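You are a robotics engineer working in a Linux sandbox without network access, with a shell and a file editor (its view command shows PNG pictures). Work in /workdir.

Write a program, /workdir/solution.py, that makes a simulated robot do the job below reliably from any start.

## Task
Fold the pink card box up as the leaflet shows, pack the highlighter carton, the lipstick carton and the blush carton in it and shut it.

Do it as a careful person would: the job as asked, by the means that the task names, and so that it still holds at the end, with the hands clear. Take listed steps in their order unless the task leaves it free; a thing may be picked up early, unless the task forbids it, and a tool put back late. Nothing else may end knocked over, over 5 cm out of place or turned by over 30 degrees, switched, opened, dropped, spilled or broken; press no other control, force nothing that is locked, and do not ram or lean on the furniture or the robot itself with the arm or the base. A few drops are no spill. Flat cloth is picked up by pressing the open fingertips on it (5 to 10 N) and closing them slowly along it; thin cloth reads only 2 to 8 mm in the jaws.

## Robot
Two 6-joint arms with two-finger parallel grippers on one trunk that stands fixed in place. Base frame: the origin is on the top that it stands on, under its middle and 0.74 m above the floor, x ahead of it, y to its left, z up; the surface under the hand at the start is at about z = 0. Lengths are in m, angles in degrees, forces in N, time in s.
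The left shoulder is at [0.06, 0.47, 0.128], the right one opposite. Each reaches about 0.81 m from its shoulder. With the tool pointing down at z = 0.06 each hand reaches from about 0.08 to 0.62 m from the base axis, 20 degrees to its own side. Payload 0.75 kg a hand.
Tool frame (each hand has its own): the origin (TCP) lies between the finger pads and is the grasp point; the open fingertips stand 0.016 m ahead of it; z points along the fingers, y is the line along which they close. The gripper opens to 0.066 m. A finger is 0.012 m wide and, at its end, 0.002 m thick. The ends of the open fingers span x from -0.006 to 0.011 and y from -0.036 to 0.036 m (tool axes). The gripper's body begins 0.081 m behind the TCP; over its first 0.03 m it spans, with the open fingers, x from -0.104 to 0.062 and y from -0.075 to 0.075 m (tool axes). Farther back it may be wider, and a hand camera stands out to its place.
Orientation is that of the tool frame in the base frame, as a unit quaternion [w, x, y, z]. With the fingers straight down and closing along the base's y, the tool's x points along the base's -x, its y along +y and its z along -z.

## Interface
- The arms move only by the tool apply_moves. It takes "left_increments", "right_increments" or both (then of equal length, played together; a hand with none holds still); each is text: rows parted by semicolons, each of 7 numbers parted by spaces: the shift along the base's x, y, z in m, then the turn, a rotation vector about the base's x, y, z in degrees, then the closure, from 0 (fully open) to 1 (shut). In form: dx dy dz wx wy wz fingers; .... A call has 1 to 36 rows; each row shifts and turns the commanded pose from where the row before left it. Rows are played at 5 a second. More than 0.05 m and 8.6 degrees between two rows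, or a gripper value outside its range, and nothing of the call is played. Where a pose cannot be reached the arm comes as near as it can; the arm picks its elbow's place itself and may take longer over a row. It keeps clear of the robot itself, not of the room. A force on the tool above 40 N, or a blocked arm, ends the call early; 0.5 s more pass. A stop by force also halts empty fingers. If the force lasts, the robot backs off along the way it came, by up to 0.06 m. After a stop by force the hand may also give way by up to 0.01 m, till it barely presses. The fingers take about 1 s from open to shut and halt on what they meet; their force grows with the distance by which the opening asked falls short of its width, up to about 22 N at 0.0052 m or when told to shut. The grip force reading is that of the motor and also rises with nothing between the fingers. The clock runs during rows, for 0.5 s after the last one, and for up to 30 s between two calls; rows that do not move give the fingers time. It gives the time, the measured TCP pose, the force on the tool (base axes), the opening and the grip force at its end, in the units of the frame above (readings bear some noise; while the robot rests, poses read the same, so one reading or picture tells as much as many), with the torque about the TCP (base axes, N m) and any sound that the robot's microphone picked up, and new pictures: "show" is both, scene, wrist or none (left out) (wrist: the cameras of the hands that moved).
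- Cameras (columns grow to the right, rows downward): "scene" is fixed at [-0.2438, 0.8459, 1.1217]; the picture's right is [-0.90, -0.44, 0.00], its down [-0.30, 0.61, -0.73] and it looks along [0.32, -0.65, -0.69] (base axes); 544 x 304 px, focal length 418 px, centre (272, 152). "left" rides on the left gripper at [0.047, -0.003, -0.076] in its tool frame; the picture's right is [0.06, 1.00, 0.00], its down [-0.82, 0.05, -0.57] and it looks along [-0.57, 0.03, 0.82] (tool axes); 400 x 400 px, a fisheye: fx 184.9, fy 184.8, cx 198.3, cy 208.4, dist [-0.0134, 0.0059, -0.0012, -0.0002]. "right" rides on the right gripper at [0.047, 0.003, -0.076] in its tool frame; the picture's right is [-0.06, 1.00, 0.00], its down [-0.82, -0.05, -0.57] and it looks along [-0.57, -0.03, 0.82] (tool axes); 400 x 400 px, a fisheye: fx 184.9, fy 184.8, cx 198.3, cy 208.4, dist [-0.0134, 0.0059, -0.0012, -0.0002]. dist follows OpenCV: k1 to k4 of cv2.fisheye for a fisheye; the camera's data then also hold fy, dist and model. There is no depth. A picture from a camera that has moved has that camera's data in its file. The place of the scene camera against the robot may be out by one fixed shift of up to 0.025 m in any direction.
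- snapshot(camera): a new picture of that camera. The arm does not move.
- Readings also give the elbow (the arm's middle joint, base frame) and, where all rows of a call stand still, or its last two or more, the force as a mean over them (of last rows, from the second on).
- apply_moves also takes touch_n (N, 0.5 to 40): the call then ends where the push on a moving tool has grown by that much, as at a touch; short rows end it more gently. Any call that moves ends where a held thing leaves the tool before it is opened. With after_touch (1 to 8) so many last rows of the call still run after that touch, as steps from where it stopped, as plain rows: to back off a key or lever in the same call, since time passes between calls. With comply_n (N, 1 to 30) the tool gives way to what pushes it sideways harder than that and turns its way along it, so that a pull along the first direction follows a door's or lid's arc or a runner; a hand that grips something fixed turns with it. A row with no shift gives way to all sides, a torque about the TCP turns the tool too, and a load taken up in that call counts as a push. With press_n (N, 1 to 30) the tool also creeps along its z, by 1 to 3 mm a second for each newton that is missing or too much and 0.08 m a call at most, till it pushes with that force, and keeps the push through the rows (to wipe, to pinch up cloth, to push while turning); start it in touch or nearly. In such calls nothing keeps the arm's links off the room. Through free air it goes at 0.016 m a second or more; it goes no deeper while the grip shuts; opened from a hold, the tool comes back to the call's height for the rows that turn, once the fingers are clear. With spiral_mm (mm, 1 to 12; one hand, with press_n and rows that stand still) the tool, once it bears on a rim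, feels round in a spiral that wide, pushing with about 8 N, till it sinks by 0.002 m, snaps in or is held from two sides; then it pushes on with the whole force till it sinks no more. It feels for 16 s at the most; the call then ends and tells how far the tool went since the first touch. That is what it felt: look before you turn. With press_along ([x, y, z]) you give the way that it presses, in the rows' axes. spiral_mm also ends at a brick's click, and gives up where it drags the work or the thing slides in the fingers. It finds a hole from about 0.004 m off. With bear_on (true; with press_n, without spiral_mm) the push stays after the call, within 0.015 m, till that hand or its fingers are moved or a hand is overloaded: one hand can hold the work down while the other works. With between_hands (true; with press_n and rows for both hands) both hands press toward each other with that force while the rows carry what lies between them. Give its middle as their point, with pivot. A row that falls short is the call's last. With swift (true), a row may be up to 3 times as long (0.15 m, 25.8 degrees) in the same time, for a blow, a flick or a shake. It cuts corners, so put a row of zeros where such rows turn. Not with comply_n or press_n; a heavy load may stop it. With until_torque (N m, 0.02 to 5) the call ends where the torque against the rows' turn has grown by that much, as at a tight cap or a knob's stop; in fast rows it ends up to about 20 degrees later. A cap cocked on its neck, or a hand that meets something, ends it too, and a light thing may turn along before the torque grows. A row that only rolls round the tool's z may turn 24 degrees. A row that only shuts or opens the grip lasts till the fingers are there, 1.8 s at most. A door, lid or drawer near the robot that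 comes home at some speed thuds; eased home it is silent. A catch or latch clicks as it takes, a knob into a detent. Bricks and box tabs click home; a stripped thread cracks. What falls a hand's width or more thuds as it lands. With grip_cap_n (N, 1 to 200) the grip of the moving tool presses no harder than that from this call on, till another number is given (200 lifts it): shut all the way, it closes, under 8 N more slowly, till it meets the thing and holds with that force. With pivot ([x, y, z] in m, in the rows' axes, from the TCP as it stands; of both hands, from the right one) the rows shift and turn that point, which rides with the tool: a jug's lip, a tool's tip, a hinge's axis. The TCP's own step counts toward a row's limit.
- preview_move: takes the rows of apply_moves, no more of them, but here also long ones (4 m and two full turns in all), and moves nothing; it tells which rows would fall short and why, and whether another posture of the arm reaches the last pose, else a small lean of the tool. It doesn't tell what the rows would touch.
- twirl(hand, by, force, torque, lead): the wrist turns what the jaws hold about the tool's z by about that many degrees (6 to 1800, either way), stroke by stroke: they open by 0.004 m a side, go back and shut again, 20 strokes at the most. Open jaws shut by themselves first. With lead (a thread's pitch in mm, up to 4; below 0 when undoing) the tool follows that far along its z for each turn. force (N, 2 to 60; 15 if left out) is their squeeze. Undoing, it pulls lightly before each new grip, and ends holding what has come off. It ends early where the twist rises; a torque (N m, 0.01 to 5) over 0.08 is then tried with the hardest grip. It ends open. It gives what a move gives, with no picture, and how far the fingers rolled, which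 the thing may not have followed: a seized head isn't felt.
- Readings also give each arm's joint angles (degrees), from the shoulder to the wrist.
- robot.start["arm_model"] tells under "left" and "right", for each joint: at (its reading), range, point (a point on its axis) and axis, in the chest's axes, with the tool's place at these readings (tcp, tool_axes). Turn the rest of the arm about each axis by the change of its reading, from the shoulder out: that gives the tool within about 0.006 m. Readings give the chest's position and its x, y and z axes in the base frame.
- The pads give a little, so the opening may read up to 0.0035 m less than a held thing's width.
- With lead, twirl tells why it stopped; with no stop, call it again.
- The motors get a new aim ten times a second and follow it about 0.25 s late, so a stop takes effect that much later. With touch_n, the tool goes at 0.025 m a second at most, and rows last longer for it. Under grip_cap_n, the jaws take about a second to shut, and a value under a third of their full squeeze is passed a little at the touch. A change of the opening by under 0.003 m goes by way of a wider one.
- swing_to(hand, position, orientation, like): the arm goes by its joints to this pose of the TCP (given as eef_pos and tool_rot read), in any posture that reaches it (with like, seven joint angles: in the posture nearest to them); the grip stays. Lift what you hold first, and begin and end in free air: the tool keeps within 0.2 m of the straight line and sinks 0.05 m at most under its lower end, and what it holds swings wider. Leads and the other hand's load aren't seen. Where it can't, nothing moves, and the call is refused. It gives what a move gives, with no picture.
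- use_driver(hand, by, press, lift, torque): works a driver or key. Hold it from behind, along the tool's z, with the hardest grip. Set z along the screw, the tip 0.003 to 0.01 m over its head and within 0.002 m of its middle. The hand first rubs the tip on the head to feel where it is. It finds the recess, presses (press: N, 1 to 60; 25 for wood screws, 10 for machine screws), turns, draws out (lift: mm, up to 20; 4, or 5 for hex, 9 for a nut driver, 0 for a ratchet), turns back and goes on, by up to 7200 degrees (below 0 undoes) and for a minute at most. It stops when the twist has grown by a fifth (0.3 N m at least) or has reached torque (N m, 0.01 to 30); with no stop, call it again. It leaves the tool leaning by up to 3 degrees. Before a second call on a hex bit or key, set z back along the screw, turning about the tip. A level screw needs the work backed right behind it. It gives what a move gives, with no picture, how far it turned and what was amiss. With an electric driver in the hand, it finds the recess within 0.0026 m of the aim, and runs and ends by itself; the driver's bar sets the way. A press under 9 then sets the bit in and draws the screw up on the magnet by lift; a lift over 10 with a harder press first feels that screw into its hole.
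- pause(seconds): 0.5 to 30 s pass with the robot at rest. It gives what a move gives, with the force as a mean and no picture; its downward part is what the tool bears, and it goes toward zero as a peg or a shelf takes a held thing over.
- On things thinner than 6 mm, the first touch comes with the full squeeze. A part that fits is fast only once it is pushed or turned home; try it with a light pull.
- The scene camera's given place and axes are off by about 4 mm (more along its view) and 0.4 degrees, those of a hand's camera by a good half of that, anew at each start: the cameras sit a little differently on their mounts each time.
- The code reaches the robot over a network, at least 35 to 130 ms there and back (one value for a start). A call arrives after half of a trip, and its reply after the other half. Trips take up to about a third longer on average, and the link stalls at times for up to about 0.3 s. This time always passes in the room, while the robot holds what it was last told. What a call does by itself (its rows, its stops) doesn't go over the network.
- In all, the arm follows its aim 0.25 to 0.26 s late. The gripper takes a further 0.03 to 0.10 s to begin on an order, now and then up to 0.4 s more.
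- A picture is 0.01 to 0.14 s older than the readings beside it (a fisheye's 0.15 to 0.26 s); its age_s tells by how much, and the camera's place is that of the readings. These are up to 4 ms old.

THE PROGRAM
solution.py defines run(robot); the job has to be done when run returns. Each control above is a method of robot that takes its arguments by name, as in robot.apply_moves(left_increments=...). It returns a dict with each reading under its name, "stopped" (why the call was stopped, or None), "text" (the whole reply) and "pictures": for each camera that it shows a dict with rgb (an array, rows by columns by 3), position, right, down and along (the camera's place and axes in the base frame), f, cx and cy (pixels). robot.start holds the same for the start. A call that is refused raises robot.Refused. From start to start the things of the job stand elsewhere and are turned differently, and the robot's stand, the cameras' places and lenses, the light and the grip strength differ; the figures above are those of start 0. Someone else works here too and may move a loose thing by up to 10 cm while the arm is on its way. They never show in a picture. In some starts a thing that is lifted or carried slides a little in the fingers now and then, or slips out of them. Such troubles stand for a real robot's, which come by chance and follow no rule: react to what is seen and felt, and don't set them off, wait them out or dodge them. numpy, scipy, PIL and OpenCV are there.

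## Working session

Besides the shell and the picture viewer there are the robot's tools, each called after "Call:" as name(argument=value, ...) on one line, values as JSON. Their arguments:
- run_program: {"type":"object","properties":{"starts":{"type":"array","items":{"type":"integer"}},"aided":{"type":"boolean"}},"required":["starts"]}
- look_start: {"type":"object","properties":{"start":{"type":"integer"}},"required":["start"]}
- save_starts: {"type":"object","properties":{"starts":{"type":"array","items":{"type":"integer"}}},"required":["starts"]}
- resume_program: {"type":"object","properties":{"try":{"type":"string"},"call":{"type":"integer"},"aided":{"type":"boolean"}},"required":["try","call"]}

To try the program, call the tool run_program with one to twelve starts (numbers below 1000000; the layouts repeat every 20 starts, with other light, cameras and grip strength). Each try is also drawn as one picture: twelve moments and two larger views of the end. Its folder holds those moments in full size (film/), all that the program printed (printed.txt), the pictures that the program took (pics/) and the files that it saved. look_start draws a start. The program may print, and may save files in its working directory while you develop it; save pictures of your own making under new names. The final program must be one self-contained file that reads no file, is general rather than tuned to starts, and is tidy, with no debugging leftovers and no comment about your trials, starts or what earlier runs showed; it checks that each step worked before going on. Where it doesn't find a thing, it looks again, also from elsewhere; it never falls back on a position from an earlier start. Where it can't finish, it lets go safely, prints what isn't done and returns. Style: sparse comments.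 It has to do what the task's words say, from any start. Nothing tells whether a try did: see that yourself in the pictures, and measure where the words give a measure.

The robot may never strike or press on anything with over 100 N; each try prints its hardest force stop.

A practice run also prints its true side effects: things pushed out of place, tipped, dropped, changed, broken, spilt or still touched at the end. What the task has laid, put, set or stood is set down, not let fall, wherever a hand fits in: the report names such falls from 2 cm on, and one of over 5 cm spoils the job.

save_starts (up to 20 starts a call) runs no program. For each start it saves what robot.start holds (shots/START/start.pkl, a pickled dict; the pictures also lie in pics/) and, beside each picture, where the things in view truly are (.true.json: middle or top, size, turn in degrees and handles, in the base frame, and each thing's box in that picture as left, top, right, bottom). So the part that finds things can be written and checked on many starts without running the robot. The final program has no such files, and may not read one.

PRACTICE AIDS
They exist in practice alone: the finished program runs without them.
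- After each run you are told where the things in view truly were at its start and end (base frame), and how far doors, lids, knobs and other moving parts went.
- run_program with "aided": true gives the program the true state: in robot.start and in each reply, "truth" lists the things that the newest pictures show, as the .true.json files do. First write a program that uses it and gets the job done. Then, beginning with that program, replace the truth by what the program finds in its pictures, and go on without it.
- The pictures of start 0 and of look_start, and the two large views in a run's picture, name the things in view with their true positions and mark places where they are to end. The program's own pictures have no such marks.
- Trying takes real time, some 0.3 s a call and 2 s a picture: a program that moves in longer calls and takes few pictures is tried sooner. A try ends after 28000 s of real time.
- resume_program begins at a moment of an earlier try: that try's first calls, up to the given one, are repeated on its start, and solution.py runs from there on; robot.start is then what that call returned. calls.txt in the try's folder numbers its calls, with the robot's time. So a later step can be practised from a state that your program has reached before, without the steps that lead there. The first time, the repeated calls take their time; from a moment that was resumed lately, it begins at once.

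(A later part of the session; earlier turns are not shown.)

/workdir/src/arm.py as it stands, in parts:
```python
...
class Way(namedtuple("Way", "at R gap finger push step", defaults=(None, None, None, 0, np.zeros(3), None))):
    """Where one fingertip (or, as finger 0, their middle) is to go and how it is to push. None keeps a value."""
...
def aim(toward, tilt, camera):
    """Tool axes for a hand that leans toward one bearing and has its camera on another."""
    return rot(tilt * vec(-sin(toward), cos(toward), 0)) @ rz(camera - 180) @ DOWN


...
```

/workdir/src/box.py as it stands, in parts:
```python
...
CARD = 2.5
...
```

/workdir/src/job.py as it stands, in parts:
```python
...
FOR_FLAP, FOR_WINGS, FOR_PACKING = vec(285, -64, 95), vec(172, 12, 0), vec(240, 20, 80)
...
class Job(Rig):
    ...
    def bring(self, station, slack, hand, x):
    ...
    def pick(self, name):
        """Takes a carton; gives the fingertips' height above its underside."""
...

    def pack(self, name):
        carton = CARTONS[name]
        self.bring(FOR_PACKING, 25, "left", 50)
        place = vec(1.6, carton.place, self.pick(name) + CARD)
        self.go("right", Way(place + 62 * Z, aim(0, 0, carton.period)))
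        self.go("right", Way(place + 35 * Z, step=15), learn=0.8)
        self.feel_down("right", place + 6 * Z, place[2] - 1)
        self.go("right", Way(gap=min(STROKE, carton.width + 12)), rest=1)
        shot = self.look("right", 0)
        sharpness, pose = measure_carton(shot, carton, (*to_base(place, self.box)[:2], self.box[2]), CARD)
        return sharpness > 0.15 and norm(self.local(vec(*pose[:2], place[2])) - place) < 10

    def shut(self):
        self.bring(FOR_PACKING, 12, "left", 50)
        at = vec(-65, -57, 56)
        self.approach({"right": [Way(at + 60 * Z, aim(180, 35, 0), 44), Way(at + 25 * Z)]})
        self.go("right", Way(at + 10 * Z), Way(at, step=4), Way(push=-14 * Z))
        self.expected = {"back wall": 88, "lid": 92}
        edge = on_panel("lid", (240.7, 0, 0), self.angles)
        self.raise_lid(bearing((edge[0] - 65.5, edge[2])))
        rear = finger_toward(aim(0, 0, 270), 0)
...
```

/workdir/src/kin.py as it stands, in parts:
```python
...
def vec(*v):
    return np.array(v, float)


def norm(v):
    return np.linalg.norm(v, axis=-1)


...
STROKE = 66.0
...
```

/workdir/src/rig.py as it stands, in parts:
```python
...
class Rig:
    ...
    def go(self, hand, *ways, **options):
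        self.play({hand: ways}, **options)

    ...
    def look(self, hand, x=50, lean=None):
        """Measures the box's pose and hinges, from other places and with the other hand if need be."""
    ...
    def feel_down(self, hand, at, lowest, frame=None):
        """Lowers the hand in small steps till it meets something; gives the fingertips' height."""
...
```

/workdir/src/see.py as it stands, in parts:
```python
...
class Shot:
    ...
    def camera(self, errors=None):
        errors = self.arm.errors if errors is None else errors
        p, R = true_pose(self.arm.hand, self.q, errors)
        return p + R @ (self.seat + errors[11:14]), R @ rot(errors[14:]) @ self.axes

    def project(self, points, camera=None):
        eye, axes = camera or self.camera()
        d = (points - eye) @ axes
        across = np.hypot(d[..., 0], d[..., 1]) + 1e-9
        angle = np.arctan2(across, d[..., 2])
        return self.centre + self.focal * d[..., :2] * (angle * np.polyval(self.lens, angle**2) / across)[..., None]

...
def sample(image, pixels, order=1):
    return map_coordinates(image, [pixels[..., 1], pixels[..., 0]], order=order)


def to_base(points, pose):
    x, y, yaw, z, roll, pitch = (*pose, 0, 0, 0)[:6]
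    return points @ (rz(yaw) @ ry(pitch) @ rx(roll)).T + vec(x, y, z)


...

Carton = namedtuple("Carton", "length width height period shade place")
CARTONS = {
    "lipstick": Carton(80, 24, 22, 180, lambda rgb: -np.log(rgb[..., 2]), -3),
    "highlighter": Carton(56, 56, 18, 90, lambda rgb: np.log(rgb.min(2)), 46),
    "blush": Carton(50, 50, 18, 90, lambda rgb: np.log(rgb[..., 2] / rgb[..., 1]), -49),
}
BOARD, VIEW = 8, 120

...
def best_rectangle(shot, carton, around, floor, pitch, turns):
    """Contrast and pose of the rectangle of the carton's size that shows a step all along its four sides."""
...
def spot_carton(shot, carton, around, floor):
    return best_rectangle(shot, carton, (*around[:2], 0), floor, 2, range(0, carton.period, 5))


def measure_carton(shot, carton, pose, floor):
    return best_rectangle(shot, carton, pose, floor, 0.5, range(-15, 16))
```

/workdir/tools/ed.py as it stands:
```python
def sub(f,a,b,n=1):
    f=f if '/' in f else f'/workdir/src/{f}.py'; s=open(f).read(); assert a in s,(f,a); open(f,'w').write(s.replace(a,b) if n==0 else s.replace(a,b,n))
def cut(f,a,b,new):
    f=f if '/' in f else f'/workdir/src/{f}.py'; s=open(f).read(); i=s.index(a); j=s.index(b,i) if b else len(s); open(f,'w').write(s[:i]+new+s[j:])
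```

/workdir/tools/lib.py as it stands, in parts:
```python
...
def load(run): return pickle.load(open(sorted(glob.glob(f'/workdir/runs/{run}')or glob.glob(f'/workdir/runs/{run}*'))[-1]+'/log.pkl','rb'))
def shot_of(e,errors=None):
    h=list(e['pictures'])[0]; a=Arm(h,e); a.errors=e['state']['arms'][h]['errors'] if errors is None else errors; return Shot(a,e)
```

View /workdir/v/a.png

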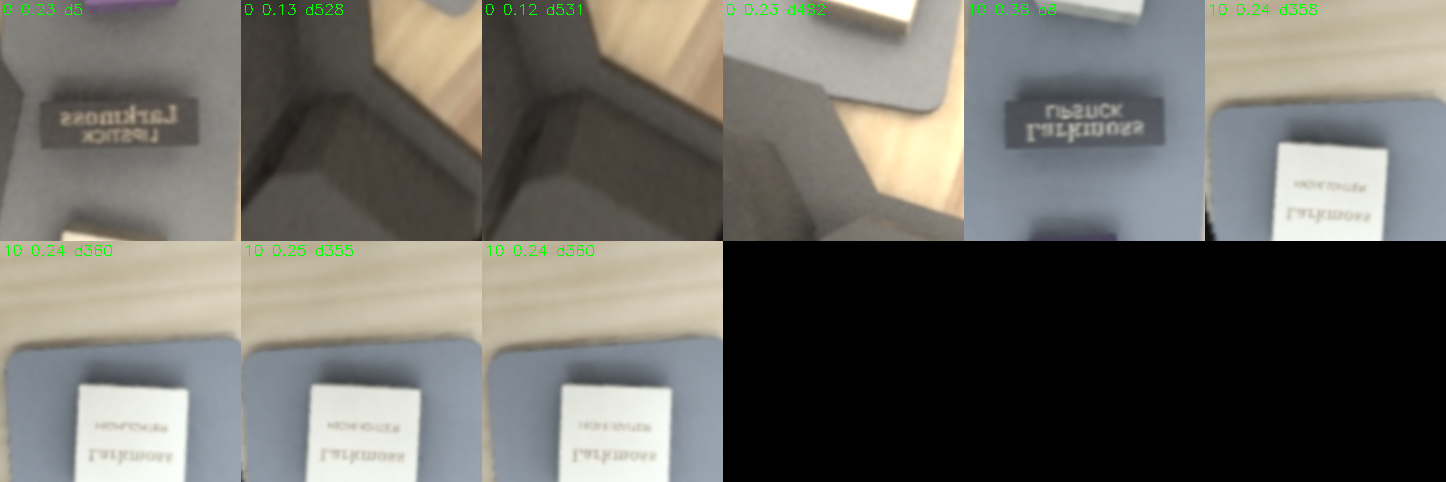

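```bash
cd /workdir; cat > /tmp/a.py <<'E'
from lib import *
def errors_of(run,L):
    e=L[-1]['state']['arms']['right']['errors']
    return e if len(e)==17 else np.r_[e[:6],np.zeros(5),e[6:]]
def lettering(shot,carton,pose,floor):
    grid=np.mgrid[-0.35:0.35:40j,-0.35:0.35:40j,:1][...,0].T*(carton.length,carton.width,0)
    v=np.log(sample(shot.rgb[...,1],shot.project(to_base(grid,(*pose,floor+carton.height)))))
    v=v-v.mean(0); v=v-v.mean(1)[:,None]
    return v.std()
for run in ('032_start0','032_start10','032_start17','032_start18','032_start8','033_start0','034_start18','035_start0','035_start10'):
    L=load(run); err=errors_of(run,L); out={n:[] for n in CARTONS}; bad={n:[] for n in CARTONS}
    for e in L:
        if 'right' not in e['pictures'] or not any(v[0]=='measure_carton' for v in e.get('vision',[])): continue
        s=shot_of(e,err); eye=s.camera()[0]
        for n,c in CARTONS.items():
            tp=1000*np.array(e['T'][n+' carton']['centre'])[:2]; con,p=spot_carton(s,c,eye,8); sh,p=measure_carton(s,c,p,8)
            if con>.25: (out if norm(p[:2]-tp)<20 else bad)[n].append('%.2f/%.2f/%.3f'%(con,sh,lettering(s,c,p,8)))
    for n in out: print(run,n[:4],*out[n][:4],'| false',*bad[n])
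E
./py /tmp/a.py
```

```text
032_start0 lips 0.57/0.21/0.413 | false 0.25/0.11/0.127
032_start0 high 0.75/0.70/0.026 | false
032_start0 blus 0.56/0.39/0.062 | false
032_start10 lips | false 0.32/0.12/0.035
032_start10 high | false
032_start10 blus | false
032_start17 lips 0.58/0.28/0.206 | false 0.26/0.12/0.098 0.29/0.17/0.097 0.29/0.11/0.079
032_start17 high 0.75/0.70/0.022 0.79/0.65/0.020 | false 0.26/0.07/0.152
032_start17 blus 0.58/0.33/0.070 | false
032_start18 lips 0.64/0.46/0.191 | false 0.37/0.16/0.139 0.27/0.19/0.069 0.30/0.12/0.078 0.39/0.35/0.115 0.40/0.31/0.166 0.37/0.12/0.227 0.92/0.36/0.072 0.54/0.17/0.053 0.47/0.17/0.072 0.35/0.16/0.079 0.54/0.28/0.122 0.53/0.26/0.097 0.86/0.32/0.353 0.45/0.15/0.098 0.41/0.15/0.201 0.84/0.31/0.355 0.52/0.25/0.132
032_start18 high 0.70/0.58/0.016 0.34/0.12/0.152 0.71/0.66/0.029 0.54/0.12/0.069 | false 0.29/0.11/0.054 0.45/0.12/0.100 0.26/0.18/0.052 0.37/0.08/0.030 0.42/0.10/0.089
032_start18 blus 0.31/0.13/0.051 0.43/0.19/0.061 0.52/0.22/0.062 0.52/0.29/0.051 | false
032_start8 lips | false 0.30/0.12/0.147 0.69/0.24/0.035
032_start8 high 0.81/0.77/0.024 | false
032_start8 blus 0.58/0.41/0.063 | false
033_start0 lips | false
033_start0 high | false
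033_start0 blus | false
034_start18 lips | false
034_start18 high | false
034_start18 blus | false
035_start0 lips 0.53/0.23/0.169 | false 0.30/0.13/0.113 0.29/0.12/0.108 0.39/0.21/0.155
035_start0 high 0.72/0.65/0.019 0.74/0.69/0.022 0.74/0.69/0.023 0.75/0.66/0.016 | false
035_start0 blus 0.55/0.30/0.063 | false
035_start10 lips 0.62/0.38/0.184 | false 0.39/0.25/0.082 0.40/0.26/0.082 0.42/0.25/0.085 0.42/0.25/0.090
035_start10 high 0.76/0.66/0.021 0.83/0.79/0.025 0.83/0.79/0.028 0.82/0.78/0.026 | false
035_start10 blus 0.48/0.25/0.053 | false
```

```bash
cd /workdir; ./py - <<'E'
from ed import *
cut('/tmp/a.py','def lettering','for run in',"""def lettering(shot,carton,pose,floor):
    grid=np.mgrid[-0.3:0.3:25j,-0.35:0.35:20j,:1][...,0].T*(carton.length,carton.width,0)
    v=np.log(sample(shot.rgb[...,1],shot.project(to_base(grid,(*pose,floor+carton.height)))))
    return np.median(abs(np.diff(v,2)),1).max()
""")
E
./py /tmp/a.py
```

```text
032_start0 lips 0.57/0.21/0.120 | false 0.25/0.11/0.066
032_start0 high 0.75/0.70/0.034 | false
032_start0 blus 0.56/0.39/0.103 | false
032_start10 lips | false 0.32/0.12/0.017
032_start10 high | false
032_start10 blus | false
032_start17 lips 0.58/0.28/0.547 | false 0.26/0.12/0.037 0.29/0.17/0.018 0.29/0.11/0.028
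032_start17 high 0.75/0.70/0.038 0.79/0.65/0.033 | false 0.26/0.07/0.034
032_start17 blus 0.58/0.33/0.101 | false
032_start18 lips 0.64/0.46/0.583 | false 0.37/0.16/0.070 0.27/0.19/0.022 0.30/0.12/0.028 0.39/0.35/0.010 0.40/0.31/0.011 0.37/0.12/0.021 0.92/0.36/0.107 0.54/0.17/0.031 0.47/0.17/0.017 0.35/0.16/0.021 0.54/0.28/0.038 0.53/0.26/0.043 0.86/0.32/0.044 0.45/0.15/0.038 0.41/0.15/0.028 0.84/0.31/0.066 0.52/0.25/0.051
032_start18 high 0.70/0.58/0.026 0.34/0.12/0.033 0.71/0.66/0.038 0.54/0.12/0.009 | false 0.29/0.11/0.014 0.45/0.12/0.008 0.26/0.18/0.016 0.37/0.08/0.006 0.42/0.10/0.007
032_start18 blus 0.31/0.13/0.029 0.43/0.19/0.051 0.52/0.22/0.157 0.52/0.29/0.072 | false
032_start8 lips | false 0.30/0.12/0.032 0.69/0.24/0.076
032_start8 high 0.81/0.77/0.043 | false
032_start8 blus 0.58/0.41/0.089 | false
033_start0 lips | false
033_start0 high | false
033_start0 blus | false
034_start18 lips | false
034_start18 high | false
034_start18 blus | false
035_start0 lips 0.53/0.23/0.453 | false 0.30/0.13/0.066 0.29/0.12/0.053 0.39/0.21/0.031
035_start0 high 0.72/0.65/0.030 0.74/0.69/0.047 0.74/0.69/0.033 0.75/0.66/0.026 | false
035_start0 blus 0.55/0.30/0.075 | false
035_start10 lips 0.62/0.38/0.503 | false 0.39/0.25/0.032 0.40/0.26/0.023 0.42/0.25/0.025 0.42/0.25/0.022
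035_start10 high 0.76/0.66/0.038 0.83/0.79/0.053 0.83/0.79/0.056 0.82/0.78/0.051 | false
035_start10 blus 0.48/0.25/0.098 | false
```

```bash
cd /workdir; ./py - <<'E'
from ed import *
cut('see','Carton = namedtuple','BOARD, VIEW','''Carton = namedtuple("Carton", "length width height period shade ink place")
CARTONS = {
    "lipstick": Carton(80, 24, 22, 180, lambda rgb: -np.log(rgb[..., 2]), 0.13, -3),
    "highlighter": Carton(56, 56, 18, 90, lambda rgb: np.log(rgb.min(2)), 0.012, 46),
    "blush": Carton(50, 50, 18, 90, lambda rgb: np.log(rgb[..., 2] / rgb[..., 1]), 0.025, -49),
}
''')
cut('see','def measure_carton',None,'''def measure_carton(shot, carton, pose, floor):
    """Sharpness of the outline, or 0 if it has no print in it, and the exact pose."""
    sharpness, pose = best_rectangle(shot, carton, pose, floor, 0.5, range(-15, 16))
    grid = np.mgrid[-0.3:0.3:25j, -0.35:0.35:25j, :1][..., 0].T * (carton.length, carton.width, 0)
    top = np.log(sample(shot.rgb[..., 1], shot.project(to_base(grid, (*pose, floor + carton.height)))))
    ink = max(np.median(abs(np.diff(lines, 2)), 1).max() for lines in (top, top.T))
    return sharpness * (ink > carton.ink), pose
''')
cut('job','    def pack(self, name)','    def shut(self)','''    def in_place(self, name):
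        carton, shot = CARTONS[name], self.look("right", 0)
        place = to_base(vec(1.6, carton.place, 0), self.box)[:2]
        sharpness, pose = measure_carton(shot, carton, (*place, self.box[2]), CARD)
        return sharpness > 0.15 and norm(pose[:2] - place) < 10

    def pack(self, name):
        carton = CARTONS[name]
        if self.doubt and self.in_place(name):
            return True
        self.bring(FOR_PACKING, 25, "left", 50)
        place = vec(1.6, carton.place, self.pick(name) + CARD)
        self.go("right", Way(place + 62 * Z, aim(0, 0, carton.period)))
        self.go("right", Way(place + 35 * Z, step=15), learn=0.8)
        self.feel_down("right", place + 6 * Z, place[2] - 1)
        self.go("right", Way(gap=min(STROKE, carton.width + 12)), rest=1)
        return self.in_place(name)

''')
E
./mk; ./py tools/dry.py 8 | tail -20
```

```text
steps 0 None
#174 pry |l[292 35 14] ['56 3 125 3 45 59; NEAR 18 l_rail r_fish '] 
#177 fold |l[269 35 26] ['57 4 122 4 46 59; NEAR 22 l_rail r_fish '] 
#178 fold |l[240 35 35] ['57 2 123 10 40 54; NEAR 24 l_rail r_fish '] 
#211 fold |l[200 54 10] ['47 30 86 16 49 38; NEAR 22 l_rail r_fish '] 
#212 fold |l[200. 53.9 7.8] ['47 30 86 16 49 38; NEAR 21 l_rail r_fish '] 
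#213 fold |l[200 99 71] ['43 20 91 16 56 36; NEAR 23 l_rail r_fish '] 
#233 fold |r[200 -54 10] ['49 33 81 15 51 41; NEAR 22 l_fish r_rail '] 
#234 fold |r[200. -53.9 7.8] ['49 33 81 15 51 41; NEAR 21 l_fish r_rail '] 
#235 fold |r[200 -99 71] ['45 23 86 15 57 39; NEAR 23 l_fish r_rail '] 
#342 shut |l[-48 48 93] ['76 33 63 -3 92 -113; NEAR 21 l_rail r_rail '] 
#343 shut |l[-48 48 85] ['76 35 61 -4 94 -112; NEAR 15 l_rail r_rail '] 
#344 shut |l[-50 48 75] ['77 36 62 -4 92 -112; NEAR 14 l_rail r_rail '] 
#345 shut |l[-51 48 63] ['77 37 63 -4 90 -112; NEAR 14 l_rail r_rail '] 
#346 shut |l[-3 48 72] ['75 29 73 0 76 -114; NEAR 12 l_fa r_rail '] 
#347 shut |l[-6 48 68] ['74 27 77 1 70 -115; NEAR 13 l_fa r_rail '] 
#348 shut |l[-7 48 63] ['75 28 78 1 70 -115; NEAR 14 l_fa r_rail '] 
#349 shut |l[-7 48 59] ['75 28 78 1 69 -115; NEAR 14 l_fa r_rail '] 
#350 shut |l[-7 48 57] ['75 28 78 1 69 -115; NEAR 14 l_fa r_rail '] 
#351 park |l[260 25 160] ['40 -16 117 3 75 39; NEAR 13 l_fa r_rail '] 
t=875 real 8
```

Call:
run_program(starts=[108,115,113,106,101,109], aided=true)

```text
start 108: the program ran to its end; ended at 1095 s after 414 calls; force stops 0; side effects: none; picture: runs/036_start108/film.png
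truly, at the start (base frame, m): pink card box middle [0.155, -0.092, 0.001], turned -103.0 degrees; highlighter carton middle [0.054, -0.334, 0.017], turned -80.0 degrees; pink card box inside top [0.156, -0.092, 0.003], turned -103.0 degrees; lipstick carton middle [0.142, -0.329, 0.019], turned -91.0 degrees; blush carton middle [0.229, -0.323, 0.017], turned -94.0 degrees; white wash cloth middle [0.305, -0.492, 0.019], its own corners [[0.378, -0.444, 0.003], [0.371, -0.555, 0.003], [0.236, -0.451, 0.003], [0.378, -0.417, 0.013]], 36% lying open; pink card box right lid wing middle [0.309, -0.237, 0.001], turned to 0.0 degrees (shut 90.0, open 0.0); pink card box right back ear middle [0.217, -0.227, 0.001], turned to 0.0 degrees (shut 90.0, open 0.0); narrow work board middle [0.142, -0.329, 0.004], turned -86.0 degrees; pink card box lid middle [0.33, -0.132, 0.001], turned to -0.0 degrees (shut 90.0, open 0.0); pink card box lid flap middle [0.411, -0.151, 0.001], turned to 0.0 degrees (shut 90.0, open 0.0); pink card box right side middle [0.128, -0.207, 0.001], turned to -0.0 degrees (shut 90.0, open 0.0); pink card box back wall middle [0.244, -0.112, 0.001], turned to -0.0 degrees (shut 90.0, open 0.0)
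truly, at the end (base frame, m): pink card box middle [0.243, 0.023, 0.001], turned -10.0 degrees; highlighter carton middle [0.054, -0.334, 0.017], turned -80.0 degrees; pink card box inside top [0.243, 0.024, 0.003], turned -10.0 degrees; lipstick carton middle [0.247, 0.025, 0.014], turned -100.0 degrees; blush carton middle [0.229, -0.323, 0.017], turned -94.0 degrees; pink card box lid flap middle [0.28, 0.235, 0.119], turned to 46.4 degrees (shut 90.0, open 0.0); pink card box lid middle [0.271, 0.182, 0.062], turned to 5.9 degrees (shut 90.0, open 0.0); pink card box left lid wing middle [0.184, 0.189, 0.08], turned to 90.6 degrees (shut 90.0, open 0.0); pink card box right lid wing middle [0.355, 0.159, 0.08], turned to 91.9 degrees (shut 90.0, open 0.0); narrow work board middle [0.142, -0.329, 0.004], turned -86.0 degrees; pink card box back wall middle [0.258, 0.11, 0.014], turned to 29.0 degrees (shut 90.0, open 0.0); pink card box left back ear middle [0.192, 0.097, 0.027], turned to 86.3 degrees (shut 90.0, open 0.0); white wash cloth middle [0.305, -0.492, 0.019], its own corners [[0.378, -0.444, 0.003], [0.371, -0.555, 0.003], [0.236, -0.451, 0.003], [0.378, -0.417, 0.013]], 36% lying open; pink card box right back ear middle [0.316, 0.076, 0.028], turned to 86.2 degrees (shut 90.0, open 0.0); pink card box wall top middle [0.232, -0.039, 0.054], turned to 84.5 degrees (shut 90.0, open 0.0); pink card box front wall middle [0.232, -0.042, 0.028], turned to 89.5 degrees (shut 90.0, open 0.0)
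truly, parts that move: pink card box right lid wing turns from 90 (shut) to 0 (open) degrees: 0 at the start, 0 to 172 on the way, 91.9 at the end; pink card box right back ear turns from 90 (shut) to 0 (open) degrees: 0 at the start, -80.4 to 161.6 on the way, 86.2 at the end; pink card box lid turns from 90 (shut) to 0 (open) degrees: -0 at the start, -8.8 to 16.3 on the way, 5.9 at the end; pink card box lid flap turns from 90 (shut) to 0 (open) degrees: 0 at the start, 0 to 95.8 on the way, 46.4 at the end; pink card box right side turns from 90 (shut) to 0 (open) degrees: -0 at the start, -0 to 163.4 on the way, 89.5 at the end; pink card box back wall turns from 90 (shut) to 0 (open) degrees: -0 at the start, -1.2 to 78.7 on the way, 29 at the end; pink card box left side turns from 90 (shut) to 0 (open) degrees: -0 at the start, -0 to 163.6 on the way, 90.1 at the end; pink card box left back ear turns from 90 (shut) to 0 (open) degrees: 0 at the start, -80.3 to 161.1 on the way, 86.3 at the end

start 115: the program ran to its end; ended at 1042 s after 396 calls; force stops 0; side effects: none; picture: runs/036_start115/film.png
truly, at the start (base frame, m): pink card box middle [0.145, -0.046, 0.001], turned -79.0 degrees; highlighter carton middle [0.169, -0.297, 0.017], turned -81.0 degrees; pink card box inside top [0.147, -0.046, 0.003], turned -79.0 degrees; lipstick carton middle [0.257, -0.292, 0.019], turned -92.0 degrees; blush carton middle [0.345, -0.288, 0.017], turned -95.0 degrees; pink card box lid middle [0.321, -0.012, 0.001], turned to -0.0 degrees (shut 90.0, open 0.0); pink card box back wall middle [0.236, -0.029, 0.001], turned to -0.0 degrees (shut 90.0, open 0.0); pink card box left lid wing middle [0.304, 0.094, 0.001], turned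 to 0.0 degrees (shut 90.0, open 0.0); pink card box lid flap middle [0.403, 0.004, 0.001], turned to 0.0 degrees (shut 90.0, open 0.0); pink card box left back ear middle [0.212, 0.086, 0.001], turned to 0.0 degrees (shut 90.0, open 0.0); pink card box right lid wing middle [0.345, -0.116, 0.001], turned to 0.0 degrees (shut 90.0, open 0.0); pink card box right back ear middle [0.258, -0.144, 0.001], turned to 0.0 degrees (shut 90.0, open 0.0); narrow work board middle [0.257, -0.292, 0.004], turned -87.0 degrees; pink card box left side middle [0.123, 0.069, 0.001], turned to -0.0 degrees (shut 90.0, open 0.0); white wash cloth middle [0.305, -0.492, 0.019], its own corners [[0.378, -0.444, 0.003], [0.371, -0.555, 0.003], [0.236, -0.451, 0.003], [0.378, -0.417, 0.013]], 36% lying open; pink card box right side middle [0.168, -0.162, 0.001], turned to -0.0 degrees (shut 90.0, open 0.0)
truly, at the end (base frame, m): pink card box middle [0.212, 0.267, 0.001], turned 91.0 degrees; highlighter carton middle [0.214, 0.217, 0.012], turned 0.0 degrees; pink card box inside top [0.211, 0.267, 0.003], turned 91.0 degrees; lipstick carton middle [0.214, 0.266, 0.014], turned -1.0 degrees; blush carton middle [0.213, 0.309, 0.012], turned 0.0 degrees; pink card box wall top middle [0.275, 0.268, 0.054], turned to 85.5 degrees (shut 90.0, open 0.0); pink card box inner wall middle [0.272, 0.268, 0.028], turned to 93.7 degrees (shut 90.0, open 0.0); pink card box front wall middle [0.278, 0.268, 0.028], turned to 89.5 degrees (shut 90.0, open 0.0); pink card box right front ear middle [0.275, 0.33, 0.027], turned to 89.6 degrees (shut 90.0, open 0.0); narrow work board middle [0.257, -0.292, 0.004], turned -87.0 degrees; pink card box right side middle [0.211, 0.358, 0.028], turned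 to 90.2 degrees (shut 90.0, open 0.0); pink card box left side middle [0.214, 0.176, 0.028], turned to 90.3 degrees (shut 90.0, open 0.0); pink card box right back ear middle [0.147, 0.329, 0.027], turned to 86.1 degrees (shut 90.0, open 0.0); pink card box left back ear middle [0.149, 0.204, 0.027], turned to 86.3 degrees (shut 90.0, open 0.0); pink card box back wall middle [0.121, 0.266, 0.003], turned to 4.8 degrees (shut 90.0, open 0.0); pink card box right lid wing middle [0.062, 0.353, 0.065], turned to 88.4 degrees (shut 90.0, open 0.0)
truly, parts that move: pink card box lid turns from 90 (shut) to 0 (open) degrees: -0 at the start, -4.7 to 88.3 on the way, 40.1 at the end; pink card box back wall turns from 90 (shut) to 0 (open) degrees: -0 at the start, -1.2 to 84.4 on the way, 4.8 at the end; pink card box left lid wing turns from 90 (shut) to 0 (open) degrees: 0 at the start, 0 to 172 on the way, 88.4 at the end; pink card box lid flap turns from 90 (shut) to 0 (open) degrees: 0 at the start, 0 to 91.8 on the way, 45.6 at the end; pink card box left back ear turns from 90 (shut) to 0 (open) degrees: 0 at the start, -80.4 to 162.1 on the way, 86.3 at the end; pink card box right lid wing turns from 90 (shut) to 0 (open) degrees: 0 at the start, 0 to 172 on the way, 88.4 at the end; pink card box right back ear turns from 90 (shut) to 0 (open) degrees: 0 at the start, -80.4 to 162 on the way, 86.1 at the end; pink card box left side turns from 90 (shut) to 0 (open) degrees: -0 at the start, -0 to 163.5 on the way, 90.3 at the end

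start 113: the program ran to its end; ended at 997 s after 385 calls; force stops 1, the hardest at 43 N; side effects: none; picture: runs/036_start113/film.png
truly, at the start (base frame, m): pink card box middle [0.19, -0.024, 0.001], turned -108.0 degrees; highlighter carton middle [0.206, -0.323, 0.017], turned -86.0 degrees; pink card box inside top [0.191, -0.025, 0.003], turned -108.0 degrees; lipstick carton middle [0.294, -0.327, 0.019], turned -97.0 degrees; blush carton middle [0.382, -0.33, 0.017], turned -100.0 degrees; narrow work board middle [0.294, -0.327, 0.004], turned -92.0 degrees; white wash cloth middle [0.305, -0.492, 0.019], its own corners [[0.377, -0.445, 0.003], [0.37, -0.555, 0.003], [0.236, -0.451, 0.003], [0.378, -0.417, 0.013]], 36% lying open; pink card box right lid wing middle [0.329, -0.183, 0.001], turned to 0.0 degrees (shut 90.0, open 0.0); pink card box right back ear middle [0.239, -0.164, 0.001], turned to 0.0 degrees (shut 90.0, open 0.0); pink card box right side middle [0.152, -0.136, 0.001], turned to -0.0 degrees (shut 90.0, open 0.0); pink card box lid flap middle [0.439, -0.107, 0.001], turned to 0.0 degrees (shut 90.0, open 0.0); pink card box lid middle [0.36, -0.081, 0.001], turned to -0.0 degrees (shut 90.0, open 0.0); pink card box back wall middle [0.277, -0.053, 0.001], turned to -0.0 degrees (shut 90.0, open 0.0); pink card box right front ear middle [0.065, -0.106, 0.001], turned to -0.0 degrees (shut 90.0, open 0.0); white tray middle [0.125, -0.712, 0.018], turned -90.0 degrees
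truly, at the end (base frame, m): pink card box middle [0.242, 0.02, 0.001], turned -9.0 degrees; highlighter carton middle [0.194, 0.028, 0.012], turned -100.0 degrees; pink card box inside top [0.242, 0.022, 0.003], turned -9.0 degrees; lipstick carton middle [0.243, 0.021, 0.014], turned -99.0 degrees; blush carton middle [0.289, 0.012, 0.012], turned -100.0 degrees; narrow work board middle [0.294, -0.327, 0.004], turned -93.0 degrees; pink card box back wall middle [0.253, 0.086, 0.028], turned to 87.7 degrees (shut 90.0, open 0.0); pink card box left back ear middle [0.191, 0.092, 0.028], turned to 89.5 degrees (shut 90.0, open 0.0); pink card box right back ear middle [0.314, 0.072, 0.028], turned to 89.5 degrees (shut 90.0, open 0.0); white wash cloth middle [0.305, -0.492, 0.019], its own corners [[0.377, -0.445, 0.003], [0.37, -0.555, 0.003], [0.236, -0.451, 0.003], [0.378, -0.417, 0.013]], 36% lying open; pink card box wall top middle [0.232, -0.042, 0.054], turned to 84.9 degrees (shut 90.0, open 0.0); pink card box lid middle [0.243, 0.026, 0.053], turned to 93.3 degrees (shut 90.0, open 0.0); pink card box front wall middle [0.231, -0.045, 0.028], turned to 89.5 degrees (shut 90.0, open 0.0); pink card box inner wall middle [0.232, -0.039, 0.028], turned to 94.3 degrees (shut 90.0, open 0.0); pink card box lid flap middle [0.233, -0.035, 0.03], turned to 86.6 degrees (shut 90.0, open 0.0); pink card box left lid wing middle [0.157, 0.038, 0.033], turned to 89.7 degrees (shut 90.0, open 0.0)
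truly, parts that move: pink card box right lid wing turns from 90 (shut) to 0 (open) degrees: 0 at the start, 0 to 172 on the way, 89.6 at the end; pink card box right back ear turns from 90 (shut) to 0 (open) degrees: 0 at the start, -80.4 to 161.2 on the way, 89.5 at the end; pink card box right side turns from 90 (shut) to 0 (open) degrees: -0 at the start, -0 to 163.3 on the way, 89.4 at the end; pink card box lid flap turns from 90 (shut) to 0 (open) degrees: 0 at the start, 0 to 97.6 on the way, 86.6 at the end; pink card box lid turns from 90 (shut) to 0 (open) degrees: -0 at the start, -4.7 to 93.3 on the way, 93.3 at the end; pink card box back wall turns from 90 (shut) to 0 (open) degrees: -0 at the start, -1.2 to 87.7 on the way, 87.7 at the end; pink card box right front ear turns from 90 (shut) to 0 (open) degrees: -0 at the start, -79.2 to 162.7 on the way, 89.6 at the end; pink card box left side turns from 90 (shut) to 0 (open) degrees: -0 at the start, -0 to 163.5 on the way, 89.8 at the end

start 106: the program ran to its end; ended at 969 s after 370 calls; force stops 0; side effects: none; picture: runs/036_start106/film.png
truly, at the start (base frame, m): pink card box middle [0.191, -0.034, 0.001], turned -85.0 degrees; highlighter carton middle [0.19, -0.258, 0.017], turned -78.0 degrees; pink card box inside top [0.192, -0.034, 0.003], turned -85.0 degrees; lipstick carton middle [0.278, -0.248, 0.019], turned -89.0 degrees; blush carton middle [0.365, -0.239, 0.017], turned -92.0 degrees; white wash cloth middle [0.305, -0.442, 0.019], its own corners [[0.378, -0.394, 0.003], [0.371, -0.505, 0.003], [0.236, -0.401, 0.003], [0.378, -0.367, 0.013]], 36% lying open; lilac tray middle [0.44, -0.705, 0.018], turned -90.0 degrees; narrow work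 board middle [0.278, -0.248, 0.004], turned -84.0 degrees; white tray middle [0.125, -0.662, 0.018], turned -90.0 degrees
truly, at the end (base frame, m): pink card box middle [0.242, 0.026, 0.001], turned -9.0 degrees; highlighter carton middle [0.194, 0.033, 0.012], turned -100.0 degrees; pink card box inside top [0.242, 0.027, 0.003], turned -9.0 degrees; lipstick carton middle [0.243, 0.024, 0.014], turned -99.0 degrees; blush carton middle [0.29, 0.018, 0.012], turned -99.0 degrees; narrow work board middle [0.278, -0.248, 0.004], turned -84.0 degrees; white wash cloth middle [0.305, -0.442, 0.019], its own corners [[0.378, -0.394, 0.003], [0.371, -0.505, 0.003], [0.236, -0.401, 0.003], [0.378, -0.367, 0.013]], 36% lying open; pink card box back wall middle [0.252, 0.091, 0.028], turned to 87.7 degrees (shut 90.0, open 0.0); pink card box left back ear middle [0.19, 0.098, 0.027], turned to 89.5 degrees (shut 90.0, open 0.0); pink card box right back ear middle [0.313, 0.078, 0.028], turned to 89.5 degrees (shut 90.0, open 0.0); pink card box wall top middle [0.232, -0.037, 0.054], turned to 83.6 degrees (shut 90.0, open 0.0); pink card box front wall middle [0.231, -0.039, 0.028], turned to 89.5 degrees (shut 90.0, open 0.0); pink card box lid middle [0.243, 0.032, 0.053], turned to 93.3 degrees (shut 90.0, open 0.0); pink card box inner wall middle [0.232, -0.033, 0.029], turned to 95.6 degrees (shut 90.0, open 0.0); pink card box lid flap middle [0.233, -0.029, 0.029], turned to 86.5 degrees (shut 90.0, open 0.0); pink card box left lid wing middle [0.156, 0.043, 0.033], turned to 89.5 degrees (shut 90.0, open 0.0)
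truly, parts that move: pink card box left back ear turns from 90 (shut) to 0 (open) degrees: 0 at the start, -80.4 to 161.3 on the way, 89.5 at the end; pink card box left side turns from 90 (shut) to 0 (open) degrees: -0 at the start, -0 to 163.6 on the way, 90.1 at the end; pink card box left lid wing turns from 90 (shut) to 0 (open) degrees: 0 at the start, 0 to 172 on the way, 89.5 at the end; pink card box left front ear turns from 90 (shut) to 0 (open) degrees: -0 at the start, -80 to 162.6 on the way, 89.6 at the end; pink card box back wall turns from 90 (shut) to 0 (open) degrees: -0 at the start, -1.3 to 87.7 on the way, 87.7 at the end; pink card box lid turns from 90 (shut) to 0 (open) degrees: -0 at the start, -6.8 to 93.3 on the way, 93.3 at the end; pink card box lid flap turns from 90 (shut) to 0 (open) degrees: 0 at the start, 0 to 97.1 on the way, 86.5 at the end; pink card box front wall turns from 90 (shut) to 0 (open) degrees: -0 at the start, -0.1 to 90.5 on the way, 89.5 at the end

start 101: the program ran to its end; ended at 970 s after 378 calls; force stops 0; side effects: none; picture: runs/036_start101/film.png
truly, at the start (base frame, m): pink card box middle [0.165, -0.074, 0.001], turned -75.0 degrees; highlighter carton middle [0.281, -0.303, 0.017], turned 101.0 degrees; pink card box inside top [0.167, -0.074, 0.003], turned -75.0 degrees; lipstick carton middle [0.193, -0.311, 0.019], turned 90.0 degrees; blush carton middle [0.105, -0.319, 0.017], turned 87.0 degrees; white wash cloth middle [0.305, -0.492, 0.019], its own corners [[0.377, -0.445, 0.003], [0.37, -0.555, 0.003], [0.236, -0.451, 0.003], [0.378, -0.417, 0.013]], 36% lying open; narrow work board middle [0.193, -0.311, 0.004], turned 95.0 degrees; pink card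 box right back ear middle [0.284, -0.164, 0.001], turned to 0.0 degrees (shut 90.0, open 0.0); pink card box right lid wing middle [0.369, -0.13, 0.001], turned to 0.0 degrees (shut 90.0, open 0.0); pink card box right side middle [0.196, -0.188, 0.001], turned to -0.0 degrees (shut 90.0, open 0.0); pink card box right front ear middle [0.107, -0.212, 0.001], turned to -0.0 degrees (shut 90.0, open 0.0); lilac tray middle [0.44, -0.755, 0.018], turned -90.0 degrees; pink card box back wall middle [0.254, -0.051, 0.001], turned to -0.0 degrees (shut 90.0, open 0.0); pink card box lid middle [0.339, -0.028, 0.001], turned to -0.0 degrees (shut 90.0, open 0.0)
truly, at the end (base frame, m): pink card box middle [0.242, 0.019, 0.001], turned -10.0 degrees; highlighter carton middle [0.196, 0.028, 0.012], turned 79.0 degrees; pink card box inside top [0.242, 0.02, 0.003], turned -10.0 degrees; lipstick carton middle [0.244, 0.017, 0.014], turned 78.0 degrees; blush carton middle [0.105, -0.319, 0.017], turned 87.0 degrees; pink card box lid flap middle [0.282, 0.238, 0.11], turned to 46.5 degrees (shut 90.0, open 0.0); pink card box lid middle [0.272, 0.18, 0.058], turned to -0.2 degrees (shut 90.0, open 0.0); pink card box left lid wing middle [0.185, 0.189, 0.077], turned to 90.5 degrees (shut 90.0, open 0.0); pink card box right lid wing middle [0.356, 0.158, 0.077], turned to 91.8 degrees (shut 90.0, open 0.0); narrow work board middle [0.193, -0.311, 0.004], turned 95.0 degrees; pink card box back wall middle [0.258, 0.106, 0.014], turned to 30.1 degrees (shut 90.0, open 0.0); pink card box left back ear middle [0.192, 0.094, 0.027], turned to 86.1 degrees (shut 90.0, open 0.0); white wash cloth middle [0.305, -0.492, 0.019], its own corners [[0.377, -0.445, 0.003],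 [0.37, -0.555, 0.003], [0.236, -0.451, 0.003], [0.378, -0.417, 0.013]], 36% lying open; pink card box right back ear middle [0.316, 0.071, 0.028], turned to 86.0 degrees (shut 90.0, open 0.0); pink card box wall top middle [0.231, -0.043, 0.054], turned to 84.9 degrees (shut 90.0, open 0.0); pink card box front wall middle [0.23, -0.046, 0.028], turned to 89.5 degrees (shut 90.0, open 0.0)
truly, parts that move: pink card box right back ear turns from 90 (shut) to 0 (open) degrees: 0 at the start, -80.4 to 162.3 on the way, 86 at the end; pink card box right lid wing turns from 90 (shut) to 0 (open) degrees: 0 at the start, 0 to 172 on the way, 91.8 at the end; pink card box right side turns from 90 (shut) to 0 (open) degrees: -0 at the start, -0 to 163.7 on the way, 89.5 at the end; pink card box right front ear turns from 90 (shut) to 0 (open) degrees: -0 at the start, -80.2 to 161.5 on the way, 89.6 at the end; pink card box back wall turns from 90 (shut) to 0 (open) degrees: -0 at the start, -1.2 to 84.8 on the way, 30.1 at the end; pink card box lid turns from 90 (shut) to 0 (open) degrees: -0 at the start, -7.8 to 8.7 on the way, -0.2 at the end; pink card box left lid wing turns from 90 (shut) to 0 (open) degrees: 0 at the start, 0 to 172 on the way, 90.5 at the end; pink card box left back ear turns from 90 (shut) to 0 (open) degrees: 0 at the start, -80.4 to 161.6 on the way, 86.1 at the end

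start 109: the program ran to its end; ended at 945 s after 362 calls; force stops 0; side effects: none; picture: runs/036_start109/film.png
truly, at the start (base frame, m): pink card box middle [0.143, 0.039, 0.001], turned -102.0 degrees; highlighter carton middle [0.057, -0.247, 0.017], turned -88.0 degrees; pink card box inside top [0.145, 0.039, 0.003], turned -102.0 degrees; lipstick carton middle [0.145, -0.253, 0.019], turned -99.0 degrees; blush carton middle [0.233, -0.259, 0.017], turned -102.0 degrees; white wash cloth middle [0.305, -0.442, 0.019], its own corners [[0.378, -0.394, 0.003], [0.371, -0.505, 0.003], [0.236, -0.401, 0.003], [0.378, -0.367, 0.013]], 36% lying open; narrow work board middle [0.145, -0.253, 0.004], turned -94.0 degrees; pink card box left back ear middle [0.257, 0.134, 0.001], turned to 0.0 degrees (shut 90.0, open 0.0); pink card box right lid wing middle [0.299, -0.104, 0.001], turned to 0.0 degrees (shut 90.0, open 0.0); pink card box left lid wing middle [0.344, 0.105, 0.001], turned to 0.0 degrees (shut 90.0, open 0.0); pink card box right back ear middle [0.208, -0.095, 0.001], turned to 0.0 degrees (shut 90.0, open 0.0); pink card box left side middle [0.168, 0.154, 0.001], turned to -0.0 degrees (shut 90.0, open 0.0); white tray middle [0.125, -0.662, 0.018], turned -90.0 degrees
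truly, at the end (base frame, m): pink card box middle [0.239, 0.022, 0.001], turned -9.0 degrees; highlighter carton middle [0.196, 0.03, 0.012], turned -99.0 degrees; pink card box inside top [0.24, 0.024, 0.003], turned -9.0 degrees; lipstick carton middle [0.241, 0.021, 0.014], turned -101.0 degrees; blush carton middle [0.284, 0.017, 0.012], turned 170.0 degrees; narrow work board middle [0.145, -0.253, 0.004], turned -94.0 degrees; white wash cloth middle [0.305, -0.442, 0.019], its own corners [[0.378, -0.394, 0.003], [0.371, -0.505, 0.003], [0.236, -0.401, 0.003], [0.378, -0.367, 0.013]], 36% lying open; pink card box back wall middle [0.25, 0.088, 0.028], turned to 87.7 degrees (shut 90.0, open 0.0); pink card box left back ear middle [0.188, 0.095, 0.028], turned to 89.5 degrees (shut 90.0, open 0.0); pink card box right back ear middle [0.312, 0.074, 0.028], turned to 89.5 degrees (shut 90.0, open 0.0); pink card box wall top middle [0.229, -0.04, 0.054], turned to 85.1 degrees (shut 90.0, open 0.0); pink card box front wall middle [0.229, -0.043, 0.028], turned to 89.5 degrees (shut 90.0, open 0.0); pink card box lid middle [0.24, 0.029, 0.052], turned to 94.0 degrees (shut 90.0, open 0.0); pink card box inner wall middle [0.23, -0.036, 0.028], turned to 94.1 degrees (shut 90.0, open 0.0); pink card box lid flap middle [0.23, -0.033, 0.028], turned to 85.8 degrees (shut 90.0, open 0.0); pink card box left lid wing middle [0.154, 0.04, 0.032], turned to 90.2 degrees (shut 90.0, open 0.0)
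truly, parts that move: pink card box left back ear turns from 90 (shut) to 0 (open) degrees: 0 at the start, -80.4 to 161.1 on the way, 89.5 at the end; pink card box right lid wing turns from 90 (shut) to 0 (open) degrees: 0 at the start, 0 to 172 on the way, 90 at the end; pink card box left lid wing turns from 90 (shut) to 0 (open) degrees: 0 at the start, 0 to 172 on the way, 90.2 at the end; pink card box right back ear turns from 90 (shut) to 0 (open) degrees: 0 at the start, -80.3 to 161.3 on the way, 89.5 at the end; pink card box left side turns from 90 (shut) to 0 (open) degrees: -0 at the start, -0 to 163.5 on the way, 89.7 at the end; pink card box left front ear turns from 90 (shut) to 0 (open) degrees: -0 at the start, -79.9 to 162.1 on the way, 89.6 at the end; pink card box back wall turns from 90 (shut) to 0 (open) degrees: -0 at the start, -1.3 to 87.7 on the way, 87.7 at the end; pink card box lid turns from 90 (shut) to 0 (open) degrees: -0 at the start, -6.3 to 94 on the way, 94 at the end
```

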